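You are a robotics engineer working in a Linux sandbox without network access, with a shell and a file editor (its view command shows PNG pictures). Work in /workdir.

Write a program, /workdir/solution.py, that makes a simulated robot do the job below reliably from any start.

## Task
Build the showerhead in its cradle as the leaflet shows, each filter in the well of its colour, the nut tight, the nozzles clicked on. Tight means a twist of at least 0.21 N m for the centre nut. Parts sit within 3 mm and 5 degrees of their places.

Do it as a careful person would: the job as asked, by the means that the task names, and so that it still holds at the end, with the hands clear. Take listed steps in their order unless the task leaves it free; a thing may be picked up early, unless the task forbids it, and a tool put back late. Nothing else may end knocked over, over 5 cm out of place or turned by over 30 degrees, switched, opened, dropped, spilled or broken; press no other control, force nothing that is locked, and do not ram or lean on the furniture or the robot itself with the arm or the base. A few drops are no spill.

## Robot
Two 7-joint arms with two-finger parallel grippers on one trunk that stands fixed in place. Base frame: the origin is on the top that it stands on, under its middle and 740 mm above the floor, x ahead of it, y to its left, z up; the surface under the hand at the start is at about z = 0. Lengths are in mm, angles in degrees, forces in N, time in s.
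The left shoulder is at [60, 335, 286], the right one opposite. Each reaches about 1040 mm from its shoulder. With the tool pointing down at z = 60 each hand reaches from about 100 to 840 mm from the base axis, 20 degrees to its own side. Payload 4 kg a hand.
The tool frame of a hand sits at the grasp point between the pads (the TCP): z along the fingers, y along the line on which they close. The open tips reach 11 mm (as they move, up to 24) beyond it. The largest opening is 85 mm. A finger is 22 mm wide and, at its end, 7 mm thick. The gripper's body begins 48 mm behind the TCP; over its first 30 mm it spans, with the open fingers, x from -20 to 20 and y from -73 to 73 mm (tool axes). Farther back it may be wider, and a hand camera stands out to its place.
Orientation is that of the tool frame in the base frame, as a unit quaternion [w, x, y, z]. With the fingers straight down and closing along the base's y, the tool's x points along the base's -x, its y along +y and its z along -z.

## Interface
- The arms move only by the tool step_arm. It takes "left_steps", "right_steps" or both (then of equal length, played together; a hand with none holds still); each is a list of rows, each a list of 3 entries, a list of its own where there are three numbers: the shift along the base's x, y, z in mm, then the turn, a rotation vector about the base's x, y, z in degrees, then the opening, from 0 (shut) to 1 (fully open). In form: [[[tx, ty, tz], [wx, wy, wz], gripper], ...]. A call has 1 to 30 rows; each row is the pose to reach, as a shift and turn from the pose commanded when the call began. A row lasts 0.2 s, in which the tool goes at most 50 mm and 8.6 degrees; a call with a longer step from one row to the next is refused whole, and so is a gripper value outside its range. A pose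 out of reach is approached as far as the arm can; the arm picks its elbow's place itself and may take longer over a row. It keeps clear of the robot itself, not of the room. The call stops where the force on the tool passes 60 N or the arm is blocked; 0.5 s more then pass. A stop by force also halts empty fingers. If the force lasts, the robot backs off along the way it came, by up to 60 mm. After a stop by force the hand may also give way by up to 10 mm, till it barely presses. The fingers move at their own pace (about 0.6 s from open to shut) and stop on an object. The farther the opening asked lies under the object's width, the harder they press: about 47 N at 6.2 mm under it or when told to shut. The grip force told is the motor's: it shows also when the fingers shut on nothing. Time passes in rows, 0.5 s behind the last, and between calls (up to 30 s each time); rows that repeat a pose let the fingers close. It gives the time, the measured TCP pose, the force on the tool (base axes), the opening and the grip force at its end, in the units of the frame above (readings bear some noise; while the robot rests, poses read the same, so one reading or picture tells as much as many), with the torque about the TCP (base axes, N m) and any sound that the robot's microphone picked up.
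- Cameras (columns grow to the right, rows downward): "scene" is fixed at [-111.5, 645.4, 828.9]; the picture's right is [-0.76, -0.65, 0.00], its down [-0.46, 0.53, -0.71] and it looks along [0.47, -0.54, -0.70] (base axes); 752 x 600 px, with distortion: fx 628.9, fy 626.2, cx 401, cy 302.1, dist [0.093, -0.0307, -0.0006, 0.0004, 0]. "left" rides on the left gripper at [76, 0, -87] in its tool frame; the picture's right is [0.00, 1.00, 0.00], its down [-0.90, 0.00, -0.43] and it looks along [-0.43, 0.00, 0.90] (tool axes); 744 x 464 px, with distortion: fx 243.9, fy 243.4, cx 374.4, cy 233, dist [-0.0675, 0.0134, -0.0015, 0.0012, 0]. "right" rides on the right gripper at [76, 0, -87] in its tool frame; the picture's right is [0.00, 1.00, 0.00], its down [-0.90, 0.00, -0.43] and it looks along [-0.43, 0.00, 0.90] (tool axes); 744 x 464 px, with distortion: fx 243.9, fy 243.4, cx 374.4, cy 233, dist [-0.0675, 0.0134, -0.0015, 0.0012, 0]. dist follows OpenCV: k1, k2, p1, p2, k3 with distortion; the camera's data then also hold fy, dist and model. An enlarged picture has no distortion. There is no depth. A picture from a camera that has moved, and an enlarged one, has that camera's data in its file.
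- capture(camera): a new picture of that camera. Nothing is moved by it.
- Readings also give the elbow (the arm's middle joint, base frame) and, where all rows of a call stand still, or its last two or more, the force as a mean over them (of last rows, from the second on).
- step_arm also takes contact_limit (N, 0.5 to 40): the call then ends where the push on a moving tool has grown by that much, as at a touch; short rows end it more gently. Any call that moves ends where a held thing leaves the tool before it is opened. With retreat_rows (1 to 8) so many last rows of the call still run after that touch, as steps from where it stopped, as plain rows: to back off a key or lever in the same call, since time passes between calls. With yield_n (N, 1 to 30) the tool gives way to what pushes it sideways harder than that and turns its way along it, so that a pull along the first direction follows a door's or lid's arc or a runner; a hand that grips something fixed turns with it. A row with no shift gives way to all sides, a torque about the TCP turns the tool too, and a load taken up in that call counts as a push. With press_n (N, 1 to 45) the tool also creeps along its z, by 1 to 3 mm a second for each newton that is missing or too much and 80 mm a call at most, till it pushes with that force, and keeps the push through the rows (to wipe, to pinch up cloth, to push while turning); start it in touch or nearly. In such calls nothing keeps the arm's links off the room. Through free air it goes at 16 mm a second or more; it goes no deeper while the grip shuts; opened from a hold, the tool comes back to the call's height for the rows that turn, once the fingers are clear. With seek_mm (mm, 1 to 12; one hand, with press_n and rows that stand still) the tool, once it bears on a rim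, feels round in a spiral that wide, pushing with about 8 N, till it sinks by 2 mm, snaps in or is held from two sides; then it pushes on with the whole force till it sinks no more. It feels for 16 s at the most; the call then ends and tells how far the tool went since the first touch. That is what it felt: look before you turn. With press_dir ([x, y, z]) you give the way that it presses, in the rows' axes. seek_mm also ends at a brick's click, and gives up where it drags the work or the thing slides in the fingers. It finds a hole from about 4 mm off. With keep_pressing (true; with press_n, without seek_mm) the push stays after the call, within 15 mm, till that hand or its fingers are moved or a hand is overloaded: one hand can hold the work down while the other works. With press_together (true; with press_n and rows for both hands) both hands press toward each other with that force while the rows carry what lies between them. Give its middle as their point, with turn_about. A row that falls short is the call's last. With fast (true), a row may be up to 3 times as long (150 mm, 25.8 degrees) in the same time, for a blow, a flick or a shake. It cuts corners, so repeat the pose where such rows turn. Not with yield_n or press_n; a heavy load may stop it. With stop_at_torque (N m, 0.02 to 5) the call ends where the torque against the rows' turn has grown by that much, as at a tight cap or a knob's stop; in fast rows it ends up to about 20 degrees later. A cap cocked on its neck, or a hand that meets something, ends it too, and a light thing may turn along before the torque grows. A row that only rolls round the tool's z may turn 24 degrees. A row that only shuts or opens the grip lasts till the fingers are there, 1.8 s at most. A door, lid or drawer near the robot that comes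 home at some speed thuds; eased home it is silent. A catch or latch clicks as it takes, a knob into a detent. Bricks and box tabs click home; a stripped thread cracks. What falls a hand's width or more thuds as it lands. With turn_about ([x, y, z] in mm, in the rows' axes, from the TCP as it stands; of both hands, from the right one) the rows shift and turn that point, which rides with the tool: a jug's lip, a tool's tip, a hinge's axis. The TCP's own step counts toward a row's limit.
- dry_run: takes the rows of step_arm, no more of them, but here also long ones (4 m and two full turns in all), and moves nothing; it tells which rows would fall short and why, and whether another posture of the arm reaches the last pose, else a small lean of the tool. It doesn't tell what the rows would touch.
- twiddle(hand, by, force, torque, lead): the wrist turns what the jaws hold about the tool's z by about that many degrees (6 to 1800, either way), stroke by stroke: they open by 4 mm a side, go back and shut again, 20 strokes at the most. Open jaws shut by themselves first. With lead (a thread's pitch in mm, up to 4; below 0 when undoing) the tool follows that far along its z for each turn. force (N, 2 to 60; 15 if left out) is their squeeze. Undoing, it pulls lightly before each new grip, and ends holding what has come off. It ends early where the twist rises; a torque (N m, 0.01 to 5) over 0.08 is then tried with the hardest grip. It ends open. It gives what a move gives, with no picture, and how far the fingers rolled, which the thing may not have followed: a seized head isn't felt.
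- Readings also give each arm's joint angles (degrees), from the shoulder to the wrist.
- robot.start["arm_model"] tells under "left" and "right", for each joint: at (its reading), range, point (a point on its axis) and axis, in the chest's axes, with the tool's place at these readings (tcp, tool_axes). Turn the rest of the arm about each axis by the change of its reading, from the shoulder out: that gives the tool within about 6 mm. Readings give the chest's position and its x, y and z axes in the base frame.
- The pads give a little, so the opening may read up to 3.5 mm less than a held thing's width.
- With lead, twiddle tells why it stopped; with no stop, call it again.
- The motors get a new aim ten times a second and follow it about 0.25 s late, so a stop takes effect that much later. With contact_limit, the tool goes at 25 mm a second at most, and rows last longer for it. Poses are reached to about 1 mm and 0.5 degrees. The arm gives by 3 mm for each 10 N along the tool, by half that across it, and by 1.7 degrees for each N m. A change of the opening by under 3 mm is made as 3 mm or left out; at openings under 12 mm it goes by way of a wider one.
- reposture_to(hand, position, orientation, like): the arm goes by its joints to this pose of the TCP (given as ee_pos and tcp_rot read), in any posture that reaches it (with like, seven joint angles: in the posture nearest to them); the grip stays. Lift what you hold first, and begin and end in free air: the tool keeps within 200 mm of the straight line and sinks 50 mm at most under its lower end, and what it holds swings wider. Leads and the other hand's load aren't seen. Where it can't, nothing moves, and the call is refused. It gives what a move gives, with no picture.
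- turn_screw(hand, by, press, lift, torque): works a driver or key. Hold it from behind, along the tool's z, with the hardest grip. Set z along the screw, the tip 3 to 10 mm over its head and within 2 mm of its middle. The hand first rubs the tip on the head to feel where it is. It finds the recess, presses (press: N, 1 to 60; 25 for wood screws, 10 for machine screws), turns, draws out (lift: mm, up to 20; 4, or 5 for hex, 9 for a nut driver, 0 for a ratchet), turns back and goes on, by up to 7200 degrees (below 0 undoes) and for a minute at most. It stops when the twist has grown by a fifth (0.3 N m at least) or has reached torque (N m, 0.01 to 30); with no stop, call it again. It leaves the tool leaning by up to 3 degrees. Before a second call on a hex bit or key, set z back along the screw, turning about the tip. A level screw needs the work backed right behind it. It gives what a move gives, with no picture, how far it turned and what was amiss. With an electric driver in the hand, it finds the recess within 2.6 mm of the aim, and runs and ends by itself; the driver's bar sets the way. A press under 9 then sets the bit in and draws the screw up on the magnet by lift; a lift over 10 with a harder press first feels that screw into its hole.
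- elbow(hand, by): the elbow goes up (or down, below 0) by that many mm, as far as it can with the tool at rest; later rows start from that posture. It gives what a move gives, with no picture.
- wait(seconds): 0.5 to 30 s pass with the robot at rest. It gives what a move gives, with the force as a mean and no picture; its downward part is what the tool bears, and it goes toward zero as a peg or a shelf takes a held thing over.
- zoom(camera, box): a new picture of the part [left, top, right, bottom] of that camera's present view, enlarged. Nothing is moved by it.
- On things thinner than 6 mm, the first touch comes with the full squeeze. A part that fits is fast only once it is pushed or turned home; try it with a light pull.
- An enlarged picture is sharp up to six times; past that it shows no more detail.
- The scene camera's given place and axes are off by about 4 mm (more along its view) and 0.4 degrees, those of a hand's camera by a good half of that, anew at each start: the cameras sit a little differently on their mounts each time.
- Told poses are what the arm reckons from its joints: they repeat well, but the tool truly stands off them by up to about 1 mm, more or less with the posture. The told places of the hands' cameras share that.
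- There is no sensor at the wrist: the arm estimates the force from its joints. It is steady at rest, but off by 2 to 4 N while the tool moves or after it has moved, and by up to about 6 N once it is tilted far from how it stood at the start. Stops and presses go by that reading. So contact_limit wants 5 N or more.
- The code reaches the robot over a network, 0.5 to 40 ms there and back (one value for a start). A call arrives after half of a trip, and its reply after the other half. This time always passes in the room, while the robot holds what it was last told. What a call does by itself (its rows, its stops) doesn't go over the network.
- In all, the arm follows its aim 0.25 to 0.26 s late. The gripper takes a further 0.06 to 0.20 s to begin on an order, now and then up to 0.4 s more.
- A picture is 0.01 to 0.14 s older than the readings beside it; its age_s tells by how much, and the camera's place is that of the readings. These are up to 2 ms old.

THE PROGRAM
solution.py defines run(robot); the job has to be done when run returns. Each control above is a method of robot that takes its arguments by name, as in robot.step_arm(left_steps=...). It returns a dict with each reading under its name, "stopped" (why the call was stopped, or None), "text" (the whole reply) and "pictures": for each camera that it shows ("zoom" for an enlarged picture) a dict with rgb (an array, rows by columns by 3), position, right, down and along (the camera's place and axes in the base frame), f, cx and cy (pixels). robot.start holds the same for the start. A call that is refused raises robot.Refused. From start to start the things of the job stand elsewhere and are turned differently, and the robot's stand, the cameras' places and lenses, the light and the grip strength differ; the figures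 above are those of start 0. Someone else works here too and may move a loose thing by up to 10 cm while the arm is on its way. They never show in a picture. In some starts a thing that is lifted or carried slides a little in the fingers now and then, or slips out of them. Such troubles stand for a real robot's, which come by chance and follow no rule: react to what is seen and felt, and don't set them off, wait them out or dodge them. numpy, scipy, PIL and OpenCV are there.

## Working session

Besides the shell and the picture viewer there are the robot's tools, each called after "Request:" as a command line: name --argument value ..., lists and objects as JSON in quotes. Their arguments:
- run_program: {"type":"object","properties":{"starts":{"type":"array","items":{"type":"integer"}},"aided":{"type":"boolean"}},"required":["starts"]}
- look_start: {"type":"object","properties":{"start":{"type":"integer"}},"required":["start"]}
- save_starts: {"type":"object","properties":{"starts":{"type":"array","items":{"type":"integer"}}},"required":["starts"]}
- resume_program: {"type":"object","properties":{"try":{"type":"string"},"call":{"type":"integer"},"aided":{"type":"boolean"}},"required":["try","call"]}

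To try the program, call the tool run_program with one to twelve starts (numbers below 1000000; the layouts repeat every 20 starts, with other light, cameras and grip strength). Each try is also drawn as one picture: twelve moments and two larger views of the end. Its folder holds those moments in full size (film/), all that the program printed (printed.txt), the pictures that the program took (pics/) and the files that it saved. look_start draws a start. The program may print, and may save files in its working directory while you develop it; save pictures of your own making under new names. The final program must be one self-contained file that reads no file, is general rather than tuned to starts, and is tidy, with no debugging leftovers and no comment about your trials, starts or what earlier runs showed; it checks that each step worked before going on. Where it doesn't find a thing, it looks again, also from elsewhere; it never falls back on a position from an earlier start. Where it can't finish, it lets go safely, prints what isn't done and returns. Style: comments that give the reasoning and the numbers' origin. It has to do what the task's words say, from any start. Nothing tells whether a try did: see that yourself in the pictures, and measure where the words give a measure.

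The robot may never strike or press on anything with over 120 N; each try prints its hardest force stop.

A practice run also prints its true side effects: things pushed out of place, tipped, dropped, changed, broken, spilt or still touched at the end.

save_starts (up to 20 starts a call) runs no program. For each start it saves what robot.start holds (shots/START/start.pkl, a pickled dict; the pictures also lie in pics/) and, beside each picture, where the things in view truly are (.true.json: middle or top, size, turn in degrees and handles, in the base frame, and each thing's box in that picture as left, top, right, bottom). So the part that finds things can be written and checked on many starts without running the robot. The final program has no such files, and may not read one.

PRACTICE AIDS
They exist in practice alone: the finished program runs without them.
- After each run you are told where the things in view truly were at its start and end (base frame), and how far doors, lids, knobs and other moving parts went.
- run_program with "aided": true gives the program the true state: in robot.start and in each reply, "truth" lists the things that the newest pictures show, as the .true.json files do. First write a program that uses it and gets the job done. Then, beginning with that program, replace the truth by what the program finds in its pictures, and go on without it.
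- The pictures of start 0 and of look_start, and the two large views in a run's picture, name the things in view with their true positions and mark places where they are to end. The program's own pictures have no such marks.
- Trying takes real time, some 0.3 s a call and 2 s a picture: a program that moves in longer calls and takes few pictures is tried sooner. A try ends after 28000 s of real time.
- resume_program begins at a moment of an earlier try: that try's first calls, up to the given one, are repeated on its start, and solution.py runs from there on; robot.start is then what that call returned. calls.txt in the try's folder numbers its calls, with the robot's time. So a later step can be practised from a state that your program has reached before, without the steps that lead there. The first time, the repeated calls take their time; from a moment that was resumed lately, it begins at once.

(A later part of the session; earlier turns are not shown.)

```bash
cd /workdir && ls dev dev/src runs && cat dev/src/1_base.py dev/src/2_shapes.py
```

```text
dev:
base.py
geo1.py
geo2.py
geo3.py
geo4.py
geo5.py
mont.py
proxy.py
src
t1.py
t2.py
tcommon.py

dev/src:
1_base.py
2_shapes.py
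3_vision.py
5_arm.py

runs:
002_start0
003_start0
004_start10
005_start10
006_start0
006_start10
006_start3
007_start11
008_start11
009_start11
010_start11
"""Builds the showerhead in its cradle in the leaflet's order: post seal, four filters, diffuser
disc, spray plate, centre nut, six nozzles.

Every part is a turned shape of known size, so one enlarged picture from a hand camera gives its
whole pose: the shape's edges are fitted to the picture's. The same fit finds a part on the table,
measures it between the fingers just before it goes in, and checks it on its seat afterwards.

Lengths are in mm, angles in degrees, forces in N; poses are in the base frame unless said otherwise.
"""
import itertools
from dataclasses import dataclass

import cv2
import numpy as np
from scipy.spatial.transform import Rotation

UP = np.array([0.0, 0.0, 1.0])


class Setback(Exception):
    """A step did not work out; the part it was about is looked for and tried again."""


# ---------------------------------------------------------------------------------- geometry

def norm(vectors):
    return np.linalg.norm(vectors, axis=-1)


def unit(vectors):
    return vectors / np.maximum(norm(vectors), 1e-9)[..., None]


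def turn(x=0.0, y=0.0, z=0.0):
    """The matrix of a rotation vector."""
    return cv2.Rodrigues(np.radians([float(x), float(y), float(z)]))[0]


def turn_vector(matrix):
    return Rotation.from_matrix(matrix).as_rotvec(degrees=True)


def wrap(angle, period=360.0):
    return (angle + period / 2) % period - period / 2


def bearing(vector):
    return float(np.degrees(np.arctan2(vector[1], vector[0])))


def polar(radius, angle, z=0.0):
    return np.array([radius * np.cos(np.radians(angle)), radius * np.sin(np.radians(angle)), z])


def grid(*ranges):
    return np.stack(np.meshgrid(*ranges, indexing="ij"), -1).reshape(-1, len(ranges)).astype(float)


def span(reach, step):
    """Values a step apart from -reach to reach, with zero among them."""
    count = int(round(reach / step))
    return np.arange(-count, count + 1) * float(step)


class Pose:
    """A frame: its origin, and its axes as the columns of a matrix."""

    def __init__(self, at=(0, 0, 0), axes=None):
        self.at = np.array(at, float)
        self.axes = np.eye(3) if axes is None else np.array(axes, float)

    def __matmul__(self, other):
        return Pose(self.to_world(other.at), self.axes @ other.axes)

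    def inverse(self):
        return Pose(-self.at @ self.axes, self.axes.T)

    def to_world(self, points):
        return np.asarray(points, float) @ self.axes.T + self.at

    def to_local(self, points):
        return (np.asarray(points, float) - self.at) @ self.axes

    def shifted(self, shift):
        return Pose(self.at + shift, self.axes)

    def turned(self, matrix, about):
        return Pose(about + matrix @ (self.at - about), matrix @ self.axes)

    @property
    def yaw(self):
        return bearing(self.axes[:, 0])

    @property
    def tilt(self):
        return float(np.degrees(np.arccos(np.clip(self.axes[2, 2], -1, 1))))


# ------------------------------------------------------------------------------------ shapes

class Shape:
    """Turned solids with round dark marks on them. The origin is in the middle of the underside.

    solids: (profile, centre) pairs; a profile is a closed outline of (radius, height) corners.
    marks: (centre, radius) pairs. period: the turn about z after which the shape looks the same.
    """
    CELL = 0.1  # grain of the cross-sections that lines of sight are tested against

    def __init__(self, solids, marks=(), period=None):
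        self.solids = [(np.array(profile, float), np.array(centre, float)) for profile, centre in solids]
        self.marks = np.array([centre for centre, _ in marks]).reshape(-1, 3)
        self.period = period
        self.radius, self.height = self.solids[0][0].max(0)
        self.middle = UP * self.height / 2
        rings = [(centre + UP * z, r, False) for profile, centre in self.solids for r, z in profile if r > 0]
        rings += [(centre, radius, True) for centre, radius in marks]
        points, tangents, on_mark = [], [], []
        for centre, radius, is_mark in rings:
            angles = np.linspace(0, 2 * np.pi, int(np.clip(5 * radius, 8, 150)), endpoint=False)
            outward = np.stack([np.cos(angles), np.sin(angles), 0 * angles], 1)
            points.append(centre + radius * outward)
            tangents.append(np.cross(UP, outward))
            on_mark.append(np.full(len(angles), is_mark))
        self.points, self.tangents, self.on_mark = map(np.concatenate, (points, tangents, on_mark))
        self.sections = [self._section(profile) for profile, _ in self.solids]

    def _section(self, profile):
        """The filled profile, pared by 0.2 mm so that no edge is hidden by its own faces."""
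        corners = np.round(profile / self.CELL).astype(np.int32) + [0, 4]
        filled = np.zeros(corners.max(0)[::-1] + 5, np.uint8)
        cv2.fillPoly(filled, [corners], 1)
        return cv2.erode(filled, np.ones((5, 5), np.uint8)).astype(bool)

    def hides(self, points, eye):
        """Which of the points the shape hides from the eye (all in the shape's own frame)."""
        ways = unit(eye - points)
        bound = np.hypot(self.radius, self.height / 2)
        first = np.maximum(((self.middle - points) * ways).sum(1) - bound, 0)
        steps = first[:, None] + np.r_[0.5, 1.0, np.arange(1.6, 2 * bound, 1.2)]
        probes = (points[:, None] + steps[..., None] * ways[:, None]).astype(np.float32)
        hidden = np.zeros(len(points), bool)
        for (_, centre), section in zip(self.solids, self.sections):
            r = np.hypot(probes[..., 0] - centre[0], probes[..., 1] - centre[1]) / self.CELL + 0.5
            z = (probes[..., 2] - centre[2]) / self.CELL + 4.5
            rows, columns = section.shape
            hidden |= section[z.clip(0, rows - 1).astype(int), r.clip(0, columns - 1).astype(int)].any(1)
        return hidden

    def edges(self, eye, with_marks):
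        """Points and tangents of the edges seen from the eye, with the outlines of the outer wall."""
        keep = ~self.on_mark | with_marks
        points, tangents = [self.points[keep]], [self.tangents[keep]]
        profile, away = self.solids[0][0], norm(eye[:2])
        wall = profile[profile[:, 0] == self.radius, 1]
        if away > 1.5 * self.radius:
            heights = np.arange(wall.min() + 1, wall.max(), 1.5)[:, None] * UP
            for side in (-1, 1):
                angle = bearing(eye) + side * np.degrees(np.arccos(self.radius / away))
                points.append(polar(self.radius, angle) + heights)
                tangents.append(np.tile(UP, (len(heights), 1)))
        points, tangents = np.concatenate(points), np.concatenate(tangents)
        seen = ~self.hides(points, eye)
        return points[seen], tangents[seen]


def circle_of_marks(count, radius, z, size):
    return [(polar(radius, 360 * i / count, z), size) for i in range(count)]


# The kit's dimensions, measured in close pictures of each part.
AXIS = (0, 0, 0)
FILTER = Shape([([(0, 0), (9, 0), (10.8, 0), (12, 1.2), (12, 22.8), (10.8, 24), (9, 24), (0, 24)], AXIS)],
               circle_of_marks(8, 5.5, 24, 1.0) + circle_of_marks(8, 5.5, 0, 1.0), period=45)
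SEAL = Shape([([(6.5, 1), (7.5, 0), (10.4, 0), (11, 0.6), (11, 23.4), (10.4, 24), (7.5, 24), (6.5, 23)], AXIS)])
NOZZLE = Shape([([(0, 8), (4.7, 8), (4.7, 0.7), (5.5, 0), (9.5, 0), (10, 0.5), (10, 7.5), (10, 13), (8, 15),
                  (0, 15)], AXIS)], circle_of_marks(6, 5, 15, 0.9) + [(UP * 15, 0.9)], period=60)
NUT = Shape([([(0, 13), (4.2, 13), (4.2, 1), (5.2, 0), (13.5, 0), (14, 0.5), (14, 13.5), (11.5, 16), (0, 16)], AXIS)])
DIFFUSER = Shape([([(6.5, 0), (47, 0), (47, 3), (12, 3), (12, 15), (11, 16), (7.5, 16), (6.5, 15)], AXIS)])
SPIGOT_CIRCLE, PLATE_FACE = 36.0, 24.0
SPIGOTS = [polar(SPIGOT_CIRCLE, 60 * i, PLATE_FACE) for i in range(6)]
PLATE = Shape([([(6.5, 20), (52, 20), (52, 0), (55, 0), (55, 22), (53, 24), (13, 24), (13, 34), (12, 35), (7.5, 35),
                 (6.5, 34)], AXIS)] + [([(0, 0), (4.5, -1), (4.5, 6), (3.5, 7), (0, 7)], at) for at in SPIGOTS],
              circle_of_marks(6, SPIGOT_CIRCLE, 31, 2.3) + circle_of_marks(36, 50, 24, 0.8)
              + circle_of_marks(12, 20, 24, 0.8), period=60)
# The body's frame has x along the handle; its heights count from the table that the cradle stands on.
WELL_CIRCLE, BOWL_FLOOR, BOWL_RIM, POST_TOP = 32.0, 17.0, 38.0, 83.0
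WELLS = [polar(WELL_CIRCLE, 45 + 90 * i, BOWL_FLOOR) for i in range(4)]
BODY = Shape([([(0, 12), (50, 12), (55, 24), (55, 38), (51.2, 38), (50, 36.8), (50, 17), (6, 17), (6, 71), (5, 72),
                (4, 72), (4, 82), (3, 83), (0, 83)], AXIS)]
             + [([(12.6, -1), (15.5, -1), (15.5, 9.6), (13.7, 9.6), (12.6, 8.7)], at) for at in WELLS], period=90)
```

```bash
cd /workdir && cat dev/src/3_vision.py dev/src/5_arm.py
```

```text
# ---------------------------------------------------------------------------------- pictures

def tip_reach(opening):
    """How far the finger tips stand beyond the TCP: they swing on 57 mm links, 11 when open, 24 when shut."""
    return min(24.0, float(np.sqrt(57.15 ** 2 - (opening / 2 - 5) ** 2)) - 32.1)


class Shot:
    """A picture with its camera. For a hand's camera also the tool's pose and the fingers' opening."""

    def __init__(self, picture, correction=Pose(), tool=None, opening=85.0):
        self.rgb = np.ascontiguousarray(picture["rgb"][..., :3], np.uint8)
        self.camera = told_camera(picture) @ correction
        self.focal = np.array([picture["f"], picture.get("fy", picture["f"])], float)
        self.centre = np.array([picture["cx"], picture["cy"]], float)
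        self.distortion = picture.get("dist")
        self.size = np.array(self.rgb.shape[1::-1])
        self.tool, self.opening = tool, opening
        # In logarithms a contrast is the same in light and shade; the 25 keeps the grain of black down.
        self.tones = np.log(self.rgb.astype(np.float32) + 25)
        self._blurred = {}

    def project(self, points):
        local = self.camera.to_local(points)
        flat = local[..., :2] / np.maximum(local[..., 2:], 1.0)
        if self.distortion is not None:
            k1, k2, p1, p2, k3 = self.distortion
            x, y = flat[..., 0].clip(-3, 3), flat[..., 1].clip(-3, 3)
            r2 = x * x + y * y
            radial = 1 + r2 * (k1 + r2 * (k2 + r2 * k3))
            flat = np.stack([x * radial + 2 * p1 * x * y + p2 * (r2 + 2 * x * x),
                             y * radial + 2 * p2 * x * y + p1 * (r2 + 2 * y * y)], -1)
        return flat * self.focal + self.centre

    def scale(self, point):
        """Pixels for a millimetre at that point."""
        return self.focal[0] / max(self.camera.to_local(point)[2], 20.0)

    def blurred(self, sigma):
        sigma = round(float(sigma), 1)
        if sigma not in self._blurred:
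            self._blurred[sigma] = cv2.GaussianBlur(self.tones, (0, 0), sigma)
        return self._blurred[sigma]

    def colours(self, points):
        return sample(self.rgb, self.project(points)).astype(float)

    def shows(self, points):
        """Which points lie in the frame and not behind the camera's own gripper."""
        pixels = self.project(points)
        seen = ((pixels > 3) & (pixels < self.size - 4)).all(-1)
        if self.tool is None:
            return seen
        eye, local = self.tool.to_local(self.camera.at), self.tool.to_local(points)
        half, tip = self.opening / 2, tip_reach(self.opening)
        # Where the line of sight crosses planes of the tool's x, it must miss pads, links and palm.
        for x in (28.0, 19.0, 11.0, 0.0, -11.0):
            share = (eye[0] - x) / np.maximum(eye[0] - local[..., 0], 1e-6)
            y = abs(eye[1] + share * (local[..., 1] - eye[1]))
            z = eye[2] + share * (local[..., 2] - eye[2])
            blocked = z < -53
            if abs(x) < 20:
                blocked |= (z < tip - 34) & (y > np.interp(z, [-70, tip - 44], [5, half - 2]))
            if abs(x) < 12:
                blocked |= (z < tip + 0.5) & (y > half - 0.4) & (y < half + 15)
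            seen &= ~(blocked & (share < 1))
        return seen

    def normals(self, points, tangents):
        """The pixels of edge points, and the unit vectors across the edges there."""
        pixels = self.project(points)
        along = unit(self.project(points + 0.01 * tangents) - pixels)
        return pixels, along[..., ::-1] * [1, -1]


def told_camera(picture):
    axes = np.stack([picture["right"], picture["down"], picture["along"]], 1)
    return Pose(picture["position"], Rotation.from_matrix(axes).as_matrix())


def sample(image, pixels):
    """The image at fractional pixels; the array of pixels may have any shape."""
    flat = pixels.reshape(-1, 2).astype(np.float32)
    padded = np.resize(flat, (len(flat) // 1024 + 1, 1024, 2))  # remap limits the sides of its map
    values = cv2.remap(image, padded, None, cv2.INTER_LINEAR, borderMode=cv2.BORDER_REPLICATE)
    return values.reshape((-1,) + image.shape[2:])[:len(flat)].reshape(pixels.shape[:-1] + image.shape[2:])


# ------------------------------------------------------------------------ fitting shapes to edges

def edge_scores(shot, points, tangents, shifts, sigma):
    """For each shift of the edge points, how well they lie on the picture's edges (0 to 1)."""
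    _, across = shot.normals(points, tangents)
    pixels = shot.project(points + shifts[:, None])
    image, step = shot.blurred(0.6 * sigma), 1.3 * sigma * across
    side = step[:, ::-1] * [1, -1]
    contrast = norm(sample(image, pixels + step) - sample(image, pixels - step))
    contrast -= norm(sample(image, pixels + side) - sample(image, pixels - side))
    return np.tanh(contrast.clip(0) / 0.25).mean(1)


def nearest_edges(shot, points, tangents, reach):
    """The picture's edge across each point, within reach pixels: its place, normal and trust (0 to 1)."""
    pixels, across = shot.normals(points, tangents)
    offsets = span(reach + 1.5, 0.5)
    line = pixels[:, None] + offsets[:, None] * across[:, None]
    side = (across[:, ::-1] * [1, -1])[:, None]
    tones = sum(sample(shot.blurred(1.0), line + k * side) for k in (-2, 0, 2)) / 3
    slope = norm(tones[:, 4:] - tones[:, :-4])
    before, here, after, offsets = slope[:, :-2], slope[:, 1:-1], slope[:, 2:], offsets[3:-3]
    peaks = here * ((here >= before) & (here > after))
    best = np.arange(len(points)), (np.sqrt(peaks) * np.exp(-(offsets / reach) ** 2)).argmax(1)
    bend = np.minimum(before[best] - 2 * here[best] + after[best], -1e-6)
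    offset = offsets[best[1]] + (0.25 * (before[best] - after[best]) / bend).clip(-0.5, 0.5)
    return pixels + offset[:, None] * across, across, ((peaks[best] - 0.02) / 0.06).clip(0, 1)


def settle(shot, points, tangents, pose, pivot, slack, reach):
    """Moves a pose until its edge points lie on the picture's edges (robust Gauss-Newton).

    slack: how far the pose is expected to be off, as shifts along and turns about the base's axes.
    Returns the pose and, for each point, how well an edge bears it out (0 to 1).
    """
    pivot, change = pose.to_world(pivot), np.zeros(6)
    prior = np.diag(1 / np.square(slack))
    for pixels_out in (reach, reach, 0.7 * reach, 0.5 * reach, 0.35 * reach, 0, 0):
        pixels_out = max(pixels_out, 2.0)
        world = pose.to_world(points)
        found, across, trust = nearest_edges(shot, world, tangents @ pose.axes.T, pixels_out)
        pixels = shot.project(world)
        miss = ((found - pixels) * across).sum(1)
        motions = list(np.eye(3)) + [np.radians(np.cross(axis, world - pivot)) for axis in np.eye(3)]
        rates = np.stack([((shot.project(world + 0.01 * m) - pixels) * across).sum(1) / 0.01 for m in motions], 1)
        step = np.zeros(6)
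        for _ in range(3):
            # Neighbouring points err alike, so each counts as a tenth of a one-pixel reading.
            weights = 0.1 * trust / (1 + ((miss - rates @ step) / (0.35 * pixels_out)) ** 2)
            step = np.linalg.solve(rates.T @ (weights[:, None] * rates) + prior,
                                   rates.T @ (weights * miss) - prior @ change)
        pose = pose.turned(turn(*step[3:]), pivot).shifted(step[:3])
        pivot, change = pivot + step[:3], change + step
    return pose, trust * (abs(miss - rates @ step) < 1.3)


@dataclass
class Fit:
    pose: Pose
    quality: float  # the share of the shape's visible edges that the picture bears out


def visible_edges(shot, shape, pose, with_marks, others=()):
    """The edges (in the shape's frame) that neither it, the gripper nor other (shape, pose) pairs hide."""
    points, tangents = shape.edges(pose.to_local(shot.camera.at), with_marks)
    world = pose.to_world(points)
    seen = shot.shows(world)
    for other, place in others:
        seen[seen] = ~other.hides(place.to_local(world[seen]), place.to_local(shot.camera.at))
    return points[seen], tangents[seen]


def best_shift(shot, shape, poses, shifts, grain, others=(), with_marks=False):
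    """The best of the poses, each tried at each of the shifts, which lie about grain mm apart."""
    best = (-1.0, poses[0])
    for pose in poses:
        points, tangents = visible_edges(shot, shape, pose, with_marks, others)
        if len(points) < 30:
            continue
        thin = slice(None, None, len(points) // 300 + 1)
        sigma = max(1.0, 0.55 * grain * shot.scale(pose.at))
        scores = edge_scores(shot, pose.to_world(points[thin]), tangents[thin] @ pose.axes.T, shifts, sigma)
        if scores.max() > best[0]:
            best = (scores.max(), pose.shifted(shifts[scores.argmax()]))
    return best[1]


def best_spin(shot, shape, pose):
    """Turns a shape about its own axis until its marks fall on the darkest spots."""
    poses = [pose @ Pose(axes=turn(z=angle)) for angle in span(shape.period / 2, 0.5)]
    pixels = shot.project(np.array([candidate.to_world(shape.marks) for candidate in poses]))
    return poses[sample(shot.blurred(0.5 * shot.scale(pose.at)), pixels).sum((1, 2)).argmin()]


def fit_shape(shot, shape, poses, shifts, slack, others=()):
    """Finds a shape near one of the poses: a search over the shifts, a finer one, then least squares."""
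    pose = best_shift(shot, shape, poses, shifts, 1.2, others)
    sight = unit(pose.to_world(shape.middle) - shot.camera.at)
    sideways = unit(np.cross(sight, shot.camera.axes[:, 1]))
    fine = grid(span(1.2, 0.3), span(1.2, 0.3), span(min(slack[2], 3), 1.5))
    pose = best_shift(shot, shape, [pose], fine @ [sideways, np.cross(sight, sideways), sight], 0.3, others)
    support = np.zeros(1)
    for with_marks in (False, True):
        if with_marks and len(shape.marks):
            pose = best_spin(shot, shape, pose)
        points, tangents = visible_edges(shot, shape, pose, with_marks, others)
        if len(points) < 30:
            return Fit(pose, 0.0)
        pose, support = settle(shot, points, tangents, pose, shape.middle, slack, 0.55 * shot.scale(pose.at))
    return Fit(pose, float(support.mean()))


def pad_edges(opening):
    """Straight edges of the two open pads in the tool frame: 22 mm wide, 37 mm long, 1.9 mm of rubber on 5 of metal."""
    face, tip = opening / 2, tip_reach(opening) + 0.15
    root = tip - 37
    lines = [((-10.8, face, root + 3), (-10.8, face, tip - 6)), ((-6, face, tip), (6, face, tip)),
             ((10.65, face + 1.87, root + 3), (10.65, face + 1.87, tip - 6)),
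             ((10.65, face + 6.95, root + 3), (10.65, face + 6.95, tip - 6)),
             ((10.65, face + 2.6, root), (10.65, face + 6.2, root))]
    lines = [np.array(line) * [1, side, 1] for line in lines for side in (1, -1)]
    return (np.concatenate([np.linspace(a, b, 16) for a, b in lines]),
            np.concatenate([np.tile(unit(b - a), (16, 1)) for a, b in lines]))


def fit_pads(shot):
    """Where the picture shows the tool to be, by its pads."""
    points, tangents = pad_edges(shot.opening)
    pose = shot.tool
    for reach, grain in ((9, 1.0), (1.5, 0.3)):  # a camera may sit several mm off its mount
        shifts = grid(*[span(reach, grain)] * 3) @ shot.camera.axes.T
        sigma = max(1.0, 0.55 * grain * shot.scale(pose.at))
        pose = pose.shifted(shifts[edge_scores(shot, pose.to_world(points), tangents @ pose.axes.T, shifts, sigma).argmax()])
    pose, support = settle(shot, points, tangents, pose, UP * 5, [5, 5, 5, 0.2, 0.2, 0.2], 3)
    return Fit(pose, float(support.mean()))


# -------------------------------------------------------------------------------------- arms

FULL_OPENING = 85.0
TOOL_DOWN = np.diag([1.0, -1.0, -1.0])
# A hand camera's right, down and along in the tool frame: it looks 25.5 degrees in toward the fingers.
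CAMERA_AXES = turn(y=-25.48) @ turn(z=90)
WRIST_LENGTH = 310.0  # from the TCP back to the wrist's middle (arm model)
# Shoulder to wrist: links of 421 and 314 mm with the elbow bent by 2 to 145 degrees, less a margin.
WRIST_RANGE = (252.0, 722.0)


def tool_axes(heading, lean=0.0):
    """Fingers down, the camera toward the heading; with a lean the hand tips toward its camera."""
    return turn(z=heading) @ turn(y=lean) @ TOOL_DOWN


def heading_of(tool):
    return bearing(tool.axes[:, 1]) + 90


def lean_of(tool):
    return float(np.degrees(np.arctan2(-tool.axes[2, 0], -tool.axes[2, 2])))


class Arm:
    """One arm with its gripper and camera, moved by absolute poses."""

    def __init__(self, robot, side):
        self.robot, self.side, self.reply = robot, side, robot.start
        chest = Pose(robot.start["chest position"], np.transpose(robot.start["chest axes"]))
        model = robot.start["arm_model"][side]
        self.shoulder = chest.to_world(model["point"][1])
        # The arms are mirror images: their last joints count opposite ways round.
        self.sense = np.sign(np.subtract(model["point"][6], model["tcp"]) @ model["axis"][6])
        self.aim = self.measured()  # the pose last commanded, which the rows of a call count from
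        self.opening = FULL_OPENING
        self.mount = Pose(self.aim.to_local(robot.start["pictures"][side]["position"]), CAMERA_AXES)
        self.correction = Pose()  # from the camera's told pose to its true one

    def read(self, name):
        return self.reply[f"{self.side}_{name}"]

    def measured(self):
        w, x, y, z = self.read("tcp_rot")
        return Pose(self.read("ee_pos"), Rotation.from_quat([x, y, z, w]).as_matrix())

    # Pictures

    def shot(self, picture):
        tool = told_camera(picture) @ self.mount.inverse()
        return Shot(picture, self.correction, tool, self.read("width"))

    def look(self):
        return self.shot(self.robot.capture(camera=self.side)["pictures"][self.side])

    def zoom(self, point, radius):
        """An enlarged picture of the ball of that radius round the point."""
        view = self.shot(self.robot.start["pictures"][self.side])
        view.camera = self.measured() @ self.mount @ self.correction
        pixels = view.project(point + radius * unit(grid(*[(-1, 0, 1)] * 3)))
        half = np.minimum(max(1 / 6, *(np.ptp(pixels, axis=0) / view.size)), 1) * view.size / 2  # sharp to 6 times
        middle = np.clip((pixels.min(0) + pixels.max(0)) / 2, half, view.size - half)
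        box = [int(round(value)) for value in (*(middle - half), *(middle + half))]
        return self.shot(self.robot.zoom(camera=self.side, box=box)["pictures"]["zoom"])

    def calibrate(self):
        """Finds how the camera truly sits, from where it sees the open pads. Tells whether that worked."""
        self.correction = Pose()
        shot = self.shot(self.robot.zoom(camera=self.side, box=self._pad_box())["pictures"]["zoom"])
        fit = fit_pads(shot)
        if fit.quality > 0.6:
            self.correction = shot.camera.inverse() @ shot.tool @ fit.pose.inverse() @ shot.camera
        return fit.quality > 0.6

    def _pad_box(self):
        view = self.shot(self.robot.start["pictures"][self.side])
        pixels = view.project(view.tool.to_world(pad_edges(FULL_OPENING)[0]))
        corners = np.clip([pixels.min(0) - 30, pixels.max(0) + 30], 0, view.size)
        return [int(value) for value in corners.ravel()]

    # Paths

    def twist(self, tool):
        """The hand's heading against the way the arm points; the last joint is in its middle at 0."""
        return wrap(heading_of(tool) - bearing(tool.to_world(-UP * WRIST_LENGTH) - self.shoulder))

    def wrist_distance(self, tool):
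        return norm(tool.to_world(-UP * WRIST_LENGTH) - self.shoulder)

    def path(self, goals, step=40.0):
        """Poses one row apart through the goals; the hand turns the way that keeps its last joint in range."""
        poses, here = [], self.aim
        last_joint = self.sense * self.read("joint angles")[6]
        twist = last_joint + wrap(self.twist(here) - last_joint)
        for goal in goals:
            swing = wrap(heading_of(goal) - heading_of(here))
            new_twist = twist + swing + wrap(self.twist(goal) - twist - swing)
            if abs(new_twist) > 185 and abs(new_twist) > abs(twist) - 5 and (abs(swing) > 5 or abs(new_twist) > 215):
                swing, new_twist = (angle - 360 * np.sign(new_twist) for angle in (swing, new_twist))
            rest = turn_vector((turn(z=swing) @ here.axes).T @ goal.axes)
            count = int(max(norm(goal.at - here.at) / step, np.hypot(swing, norm(rest)) / 7.5)) + 1
            for share in np.arange(1, count + 1) / count:
                poses.append(Pose(here.at + share * (goal.at - here.at),
                                  turn(z=share * swing) @ here.axes @ turn(*(share * rest))))
            here, twist = goal, new_twist
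        return poses

    def rows(self, poses):
        rows, last = [], np.zeros(3)
        for pose in poses:
            vector = turn_vector(pose.axes @ self.aim.axes.T)
            last = min((vector + 360 * k * unit(vector) for k in (-1, 0, 1)), key=lambda v: norm(v - last))
            rows.append([(pose.at - self.aim.at).tolist(), last.tolist(), self.opening / FULL_OPENING])
        return rows

    def reaches(self, poses):
        thinned = poses[::-(len(poses) // 30 + 1)][::-1]
        try:
            return "fall short" not in self.robot.dry_run(**{f"{self.side}_steps": self.rows(thinned)})["text"]
        except self.robot.Refused:
            return False

    # Motion

    def play(self, poses, **options):
        """One call of step_arm. Returns why it was stopped, if it was."""
        self.reply = self.robot.step_arm(**{f"{self.side}_steps": self.rows(poses)}, **options)
        self.aim, now = poses[-1], self.measured()
        astray = norm(now.at - self.aim.at) > 3 or norm(turn_vector(now.axes @ self.aim.axes.T)) > 1.5
        if self.reply["stopped"] or astray or "press_n" in options:
            self.aim = now
        return self.reply["stopped"]

    def follow(self, poses):
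        """Moves through free air; anything that stops the hand or keeps it short is a setback."""
        for first in range(0, len(poses), 22):  # 22 rows turn by less than half a turn
            goal = poses[first:first + 22][-1]
            stopped = self.play(poses[first:first + 22])
            now = self.measured()
            if stopped or norm(now.at - goal.at) > 8 or norm(turn_vector(now.axes @ goal.axes.T)) > 4:
                raise Setback(stopped or f"the {self.side} arm fell short")
            # Readings scatter round the commanded pose, so leaning toward them takes out any drift.
            drift = turn(*(0.3 * turn_vector(now.axes @ self.aim.axes.T)))
            self.aim = Pose(self.aim.at + 0.3 * (now.at - self.aim.at), drift @ self.aim.axes)

    def move(self, *goals, step=40.0):
        self.follow(self.path(goals, step))

    def move_exactly(self, goal, step=10.0):
        """A move ends up to 1 mm off, and differently each time: repeats it until it is close."""
        for _ in range(5):
            self.move(goal, step=step)
            if norm((self.measured().at - goal.at)[:2]) < 0.35:
                break

    def touch(self, goal, force, step=3.0):
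        """Moves toward the goal until the push has grown by the force. Tells whether it has."""
        return bool(self.play(self.path([goal], max(step, norm(goal.at - self.aim.at) / 28)), contact_limit=force))

    def set_opening(self, opening):
        self.opening = float(opening)
        self.play([self.aim, self.aim])
```

```bash
cd /workdir && cat dev/t1.py dev/tcommon.py dev/t2.py dev/proxy.py dev/mont.py
```

```text
import pickle, time
LOG=open('log.txt','w')
def log(*a): print(*a,file=LOG,flush=True)
def show(shot,shape,fit,name,others=()):
    im=shot.rgb.copy(); pts,_=visible_edges(shot,shape,fit.pose,True,others)
    for u in shot.project(fit.pose.to_world(pts)): cv2.circle(im,tuple(int(v) for v in u*16),12,(255,0,0),-1,cv2.LINE_AA,4)
    cv2.imwrite(name+'.png',im[...,::-1]); shot._blurred={}
    pickle.dump({k:(v if not isinstance(v,Pose) else (v.at,v.axes)) for k,v in shot.__dict__.items() if k!='tones'}|{'fit':(fit.pose.at,fit.pose.axes)},open(name+'.pkl','wb'))
    log(name,fit.pose.at.round(2),'tilt %.1f yaw %.1f q %.2f'%(fit.pose.tilt,fit.pose.yaw,fit.quality))
def tail(a):
    t=a.reply['text'].split('\n'); log('   t',a.reply['t'],a.read('ee_pos'),a.read('wrist_force'),a.read('torque'),a.read('width'),a.read('grasp_force'),[l for l in t if not l.startswith(('left','right','chest','t:','stops'))])
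def run(robot):
    T=robot.start['truth']; A={h:Arm(robot,h) for h in('left','right')}
    for a in A.values():
        log(a.calibrate(),a.correction.at.round(2),turn_vector(a.correction.axes).round(2))
    park={'left':Pose([330,420,330],tool_axes(-60)),'right':Pose([330,-420,330],tool_axes(60))}
    for h,a in A.items(): a.move(park[h])
    B=[t for t in T if t['name']=='showerhead body'][0]
    body=Pose(np.r_[B['centre'][:2],0]-polar(74.3,B['yaw']+90),turn(z=B['yaw']+90))
    placed=[]; cur=None
    def P(n,i=0): return np.r_[[t for t in T if t['name']==n][i]['centre'][:2],0]
    jobs=[('seal',SEAL,P('post seal'),12,20.5,UP*17,83)]+[(n,FILTER,P(n+' filter'),13,0,WELLS[i],27) for i,n in enumerate(['carbon','citrus','mineral','cotton'])]
    jobs+=[('diff',DIFFUSER,P('diffuser disc'),5.5,0,UP*41,83),('plate',PLATE,P('spray plate'),26,0,UP*38,63),('nut',NUT,P('centre nut'),3,0,UP*73,83)]+[(f'noz{i}',NOZZLE,P('nozzle',i),3,0,None,69) for i in range(6)]
    for n,shape,p,tipz,op,seat,entry in jobs:
        h='left' if (p[1]>body.at[1] and norm((p-A['left'].shoulder)[:2])>255) or norm((p-A['right'].shoulder)[:2])<255 else 'right'
        if cur and cur!=h: A[cur].move(A[cur].aim.shifted(UP*100),park[cur])
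        cur=h; a=A[h]; hd=-90 if h=='left' else 90
        if n=='noz1' or abs(p[1]-body.at[1])<130: hd=0
        a.opening=44
        a.move(Pose(p+UP*150,tool_axes(hd)),Pose(p+UP*(tipz+24+45),tool_axes(hd)))
        s=a.zoom(p+shape.middle,shape.radius+14); t0=time.time()
        f=fit_shape(s,shape,[Pose(p)],grid(span(6,1),span(6,1),[0]),[9,9,3,.3,.3,9]); show(s,shape,f,n+'_0pre'); log('  truth',p,'time',round(time.time()-t0,2))
        a.move_exactly(Pose(np.r_[f.pose.at[:2],tipz+24],tool_axes(hd)),15); a.set_opening(op); tail(a)
        if n=='plate': hd+=wrap(body.yaw+30-f.pose.yaw,60)
        if seat is None: tgt=plate.to_world(SPIGOTS[int(n[3])])
        else: tgt=body.to_world(seat)
        if shape in(FILTER,NOZZLE):
            hd=bearing(tgt-body.at)
            if abs(a.twist(Pose(tgt,tool_axes(hd))))>150: hd+=180
        if shape is NUT: hd=bearing(tgt-a.shoulder)
        off=-polar(95,hd) if shape in(PLATE,DIFFUSER) else -polar(45,hd)
        a.move(Pose(np.r_[a.aim.at[:2],150],a.aim.axes),Pose(np.r_[(body.at+off)[:2],150],tool_axes(hd)))
        s=a.zoom(a.aim.at-UP*(24+tipz)+shape.middle,shape.radius+10)
        f=fit_shape(s,shape,[Pose(s.tool.at-UP*(24+tipz))],grid(span(3,1),span(3,1),[0]),[9,9,3,5,5,9]); show(s,shape,f,n+'_1held')
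        grip=s.tool.inverse()@f.pose; log('  grip',grip.at.round(2),grip.axes[:,2].round(3))
        s=a.zoom(body.at+UP*45,66)
        if shape in(NUT,NOZZLE):
            f2=fit_shape(s,PLATE,[plate],grid(span(3,1),span(3,1),[0]),[9,9,3,1,1,9],placed+[(shape,f.pose)]); show(s,PLATE,f2,n+'_2plate',placed+[(shape,f.pose)]); plate=f2.pose
            tgt=plate.to_world(SPIGOTS[int(n[3])] if seat is None else UP*35)
        else:
            f2=fit_shape(s,BODY,[body],grid(span(3,1),span(3,1),[0]),[9,9,3,.5,.5,3],placed+[(shape,f.pose)]); show(s,BODY,f2,n+'_2body',placed+[(shape,f.pose)]); body=f2.pose
            tgt=body.to_world(seat)
        R=tool_axes(hd); tool=lambda z: Pose(np.r_[tgt[:2],z]-R@grip.at,R)
        a.move(Pose(np.r_[tool(0).at[:2],150],R)); a.move_exactly(tool(entry+3)); tail(a); log('  tgt',tgt.round(2),tool(0).at.round(2))
        a.touch(tool(tgt[2]-6),8); tail(a); log('  bottom at',(a.measured()@grip).at.round(2))
        if shape is NUT:
            for k in range(5):
                a.reply=robot.twiddle(hand=h,by=720,force=20,torque=0.3,lead=2); a.aim=a.measured(); tail(a); log(a.read('joint angles'))
                s=a.zoom(tgt+UP*10,28); f=fit_shape(s,NUT,[Pose(tgt)],grid([0],[0],np.arange(-2,12)),[1,1,3,1,1,9]); show(s,NUT,f,f'nut_tw{k}')
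                if a.reply['stopped']: break
        elif shape is NOZZLE:
            for F in(15,30,45):
                a.play([a.aim]*4,press_n=F); tail(a)
                if 'click' in a.reply['text']: break
        if shape is not NUT: a.set_opening(a.read('width')+5); tail(a)
        a.move(a.aim.shifted(UP*25),step=10); a.opening=60 if shape not in (SEAL,FILTER) else a.opening
        a.move(Pose(np.r_[a.aim.at[:2],140],a.aim.axes))
        s=a.zoom(tgt+shape.middle,shape.radius+12); o=placed+([(BODY,body)] if shape not in(NUT,NOZZLE) else [])
        f=fit_shape(s,shape,[Pose(tgt)],grid(span(2,1),span(2,1),span(3,1)),[9,9,3,3,3,9],o); show(s,shape,f,n+'_3set',o)
        if n=='plate': plate=f.pose; placed=[]
        else: placed.append((shape,f.pose))
    a.move(a.aim.shifted(UP*100))
import pickle, time
LOG=open('log.txt','w')
def log(*a): print(*a,file=LOG,flush=True)
def show(shot,shape,fit,name,others=()):
    im=shot.rgb.copy(); pts,_=visible_edges(shot,shape,fit.pose,True,others)
    for u in shot.project(fit.pose.to_world(pts)): cv2.circle(im,tuple(int(v) for v in u*16),12,(255,0,0),-1,cv2.LINE_AA,4)
    cv2.imwrite(name+'.png',im[...,::-1]); shot._blurred={}
    pickle.dump({k:(v if not isinstance(v,Pose) else (v.at,v.axes)) for k,v in shot.__dict__.items() if k!='tones'}|{'fit':(fit.pose.at,fit.pose.axes)},open(name+'.pkl','wb'))
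    log(name,fit.pose.at.round(2),'tilt %.1f yaw %.1f q %.2f'%(fit.pose.tilt,fit.pose.yaw,fit.quality))
def tail(a):
    t=a.reply['text'].split('\n'); log('   t',a.reply['t'],a.read('ee_pos'),a.read('wrist_force'),a.read('torque'),a.read('width'),a.read('grasp_force'),[l for l in t if not l.startswith(('left','right','chest','t:','stops'))])
import types
def resume(robot,start,corr):
    st=pickle.load(open(f'/workdir/shots/{start}/start.pkl','rb')); robot.start=st
    A={h:Arm(robot,h) for h in('left','right')}; r=robot.wait(seconds=0.5)
    for h,a in A.items():
        a.reply=r; a.aim=a.measured(); a.opening=a.read('width') if a.read('width')<84 else 85; c=corr[h]; a.correction=Pose(c[:3],turn(*c[3:]))
    return A
def run(robot):
    A=resume(robot,11,{'left':[0.64,0.64,-2.04,-0.01,0.13,0.28],'right':[1.88,-2.54,-3.33,-0.01,0.07,0.11]})
    a=A['left']; hd=heading_of(a.aim); a.opening=40
    a.move_exactly(Pose([320.2,-49.1,101],tool_axes(hd))); tail(a); a.set_opening(0); tail(a)
    def step(d):
        a.play([Pose(a.aim.at,turn(z=-d)@a.aim.axes)]*2)
        log(round(wrap(hd-heading_of(a.aim)),1),round(wrap(hd-heading_of(a.measured())),1),a.read('torque'),a.read('wrist_force'),[l for l in a.reply['text'].split('\n') if not l.startswith(('left','right','chest','t:','stops'))])
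    for d in [0.5]*6+[1]*4+[3]*6+[8]*6:
        step(d)
        if 'crack' in a.reply['text']: break
    a.set_opening(40); tail(a); a.move(a.aim.shifted(UP*40))
    s=a.zoom(np.array([320,-50,55.]),66); f=fit_shape(s,PLATE,[Pose([320,-50,38],turn(z=30))],grid(span(3,1),span(3,1),[0]),[9,9,3,1,1,9]); show(s,PLATE,f,'plate')
import pickle, time
CALLS=open('trace.txt','w')
class Proxy:
    def __init__(s,r): s._r=r; s.start=r.start; s.Refused=r.Refused; s.n=0
    def __getattr__(s,name):
        f=getattr(s._r,name)
        def call(**kw):
            r=f(**kw); s.n+=1
            h=kw.get('hand') or ('left' if 'left_steps' in kw else 'right' if 'right_steps' in kw else None)
            a={k:(v if not k.endswith('steps') else (len(v),np.round(v[-1][0],1).tolist(),np.round(v[-1][1],1).tolist(),round(v[-1][2]*85,1))) for k,v in kw.items()}
            extra=[l for l in r['text'].split('\n') if not l.startswith(('left_','right_','chest','t:','stops so')) and 'joints allow' not in l] if name not in('zoom','capture') else ''
            print(s.n,name,a,'->',*([r.get('t')]+[r.get(h+'_'+k) for k in('ee_pos','wrist_force','width','grasp_force','joint angles')] if h and 't' in r else []),extra,file=CALLS,flush=True)
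            return r
        return call
_run=run
def run(robot): _run(Proxy(robot))
import sys
from PIL import Image, ImageDraw
def mont(files,cols,w,out):
    ims=[Image.open(f).convert('RGB') for f in files]
    h=max(int(i.height*w/i.width) for i in ims)
    M=Image.new('RGB',(cols*w,h*((len(ims)+cols-1)//cols)))
    for k,i in enumerate(ims):
        j=i.resize((w,int(i.height*w/i.width)),Image.LANCZOS); ImageDraw.Draw(j).text((3,3),files[k].split('/')[-1],fill=(255,255,0))
        M.paste(j,((k%cols)*w,(k//cols)*h))
    M.save(out)
if __name__=='__main__': mont(sys.argv[4:],int(sys.argv[1]),int(sys.argv[2]),sys.argv[3])
```

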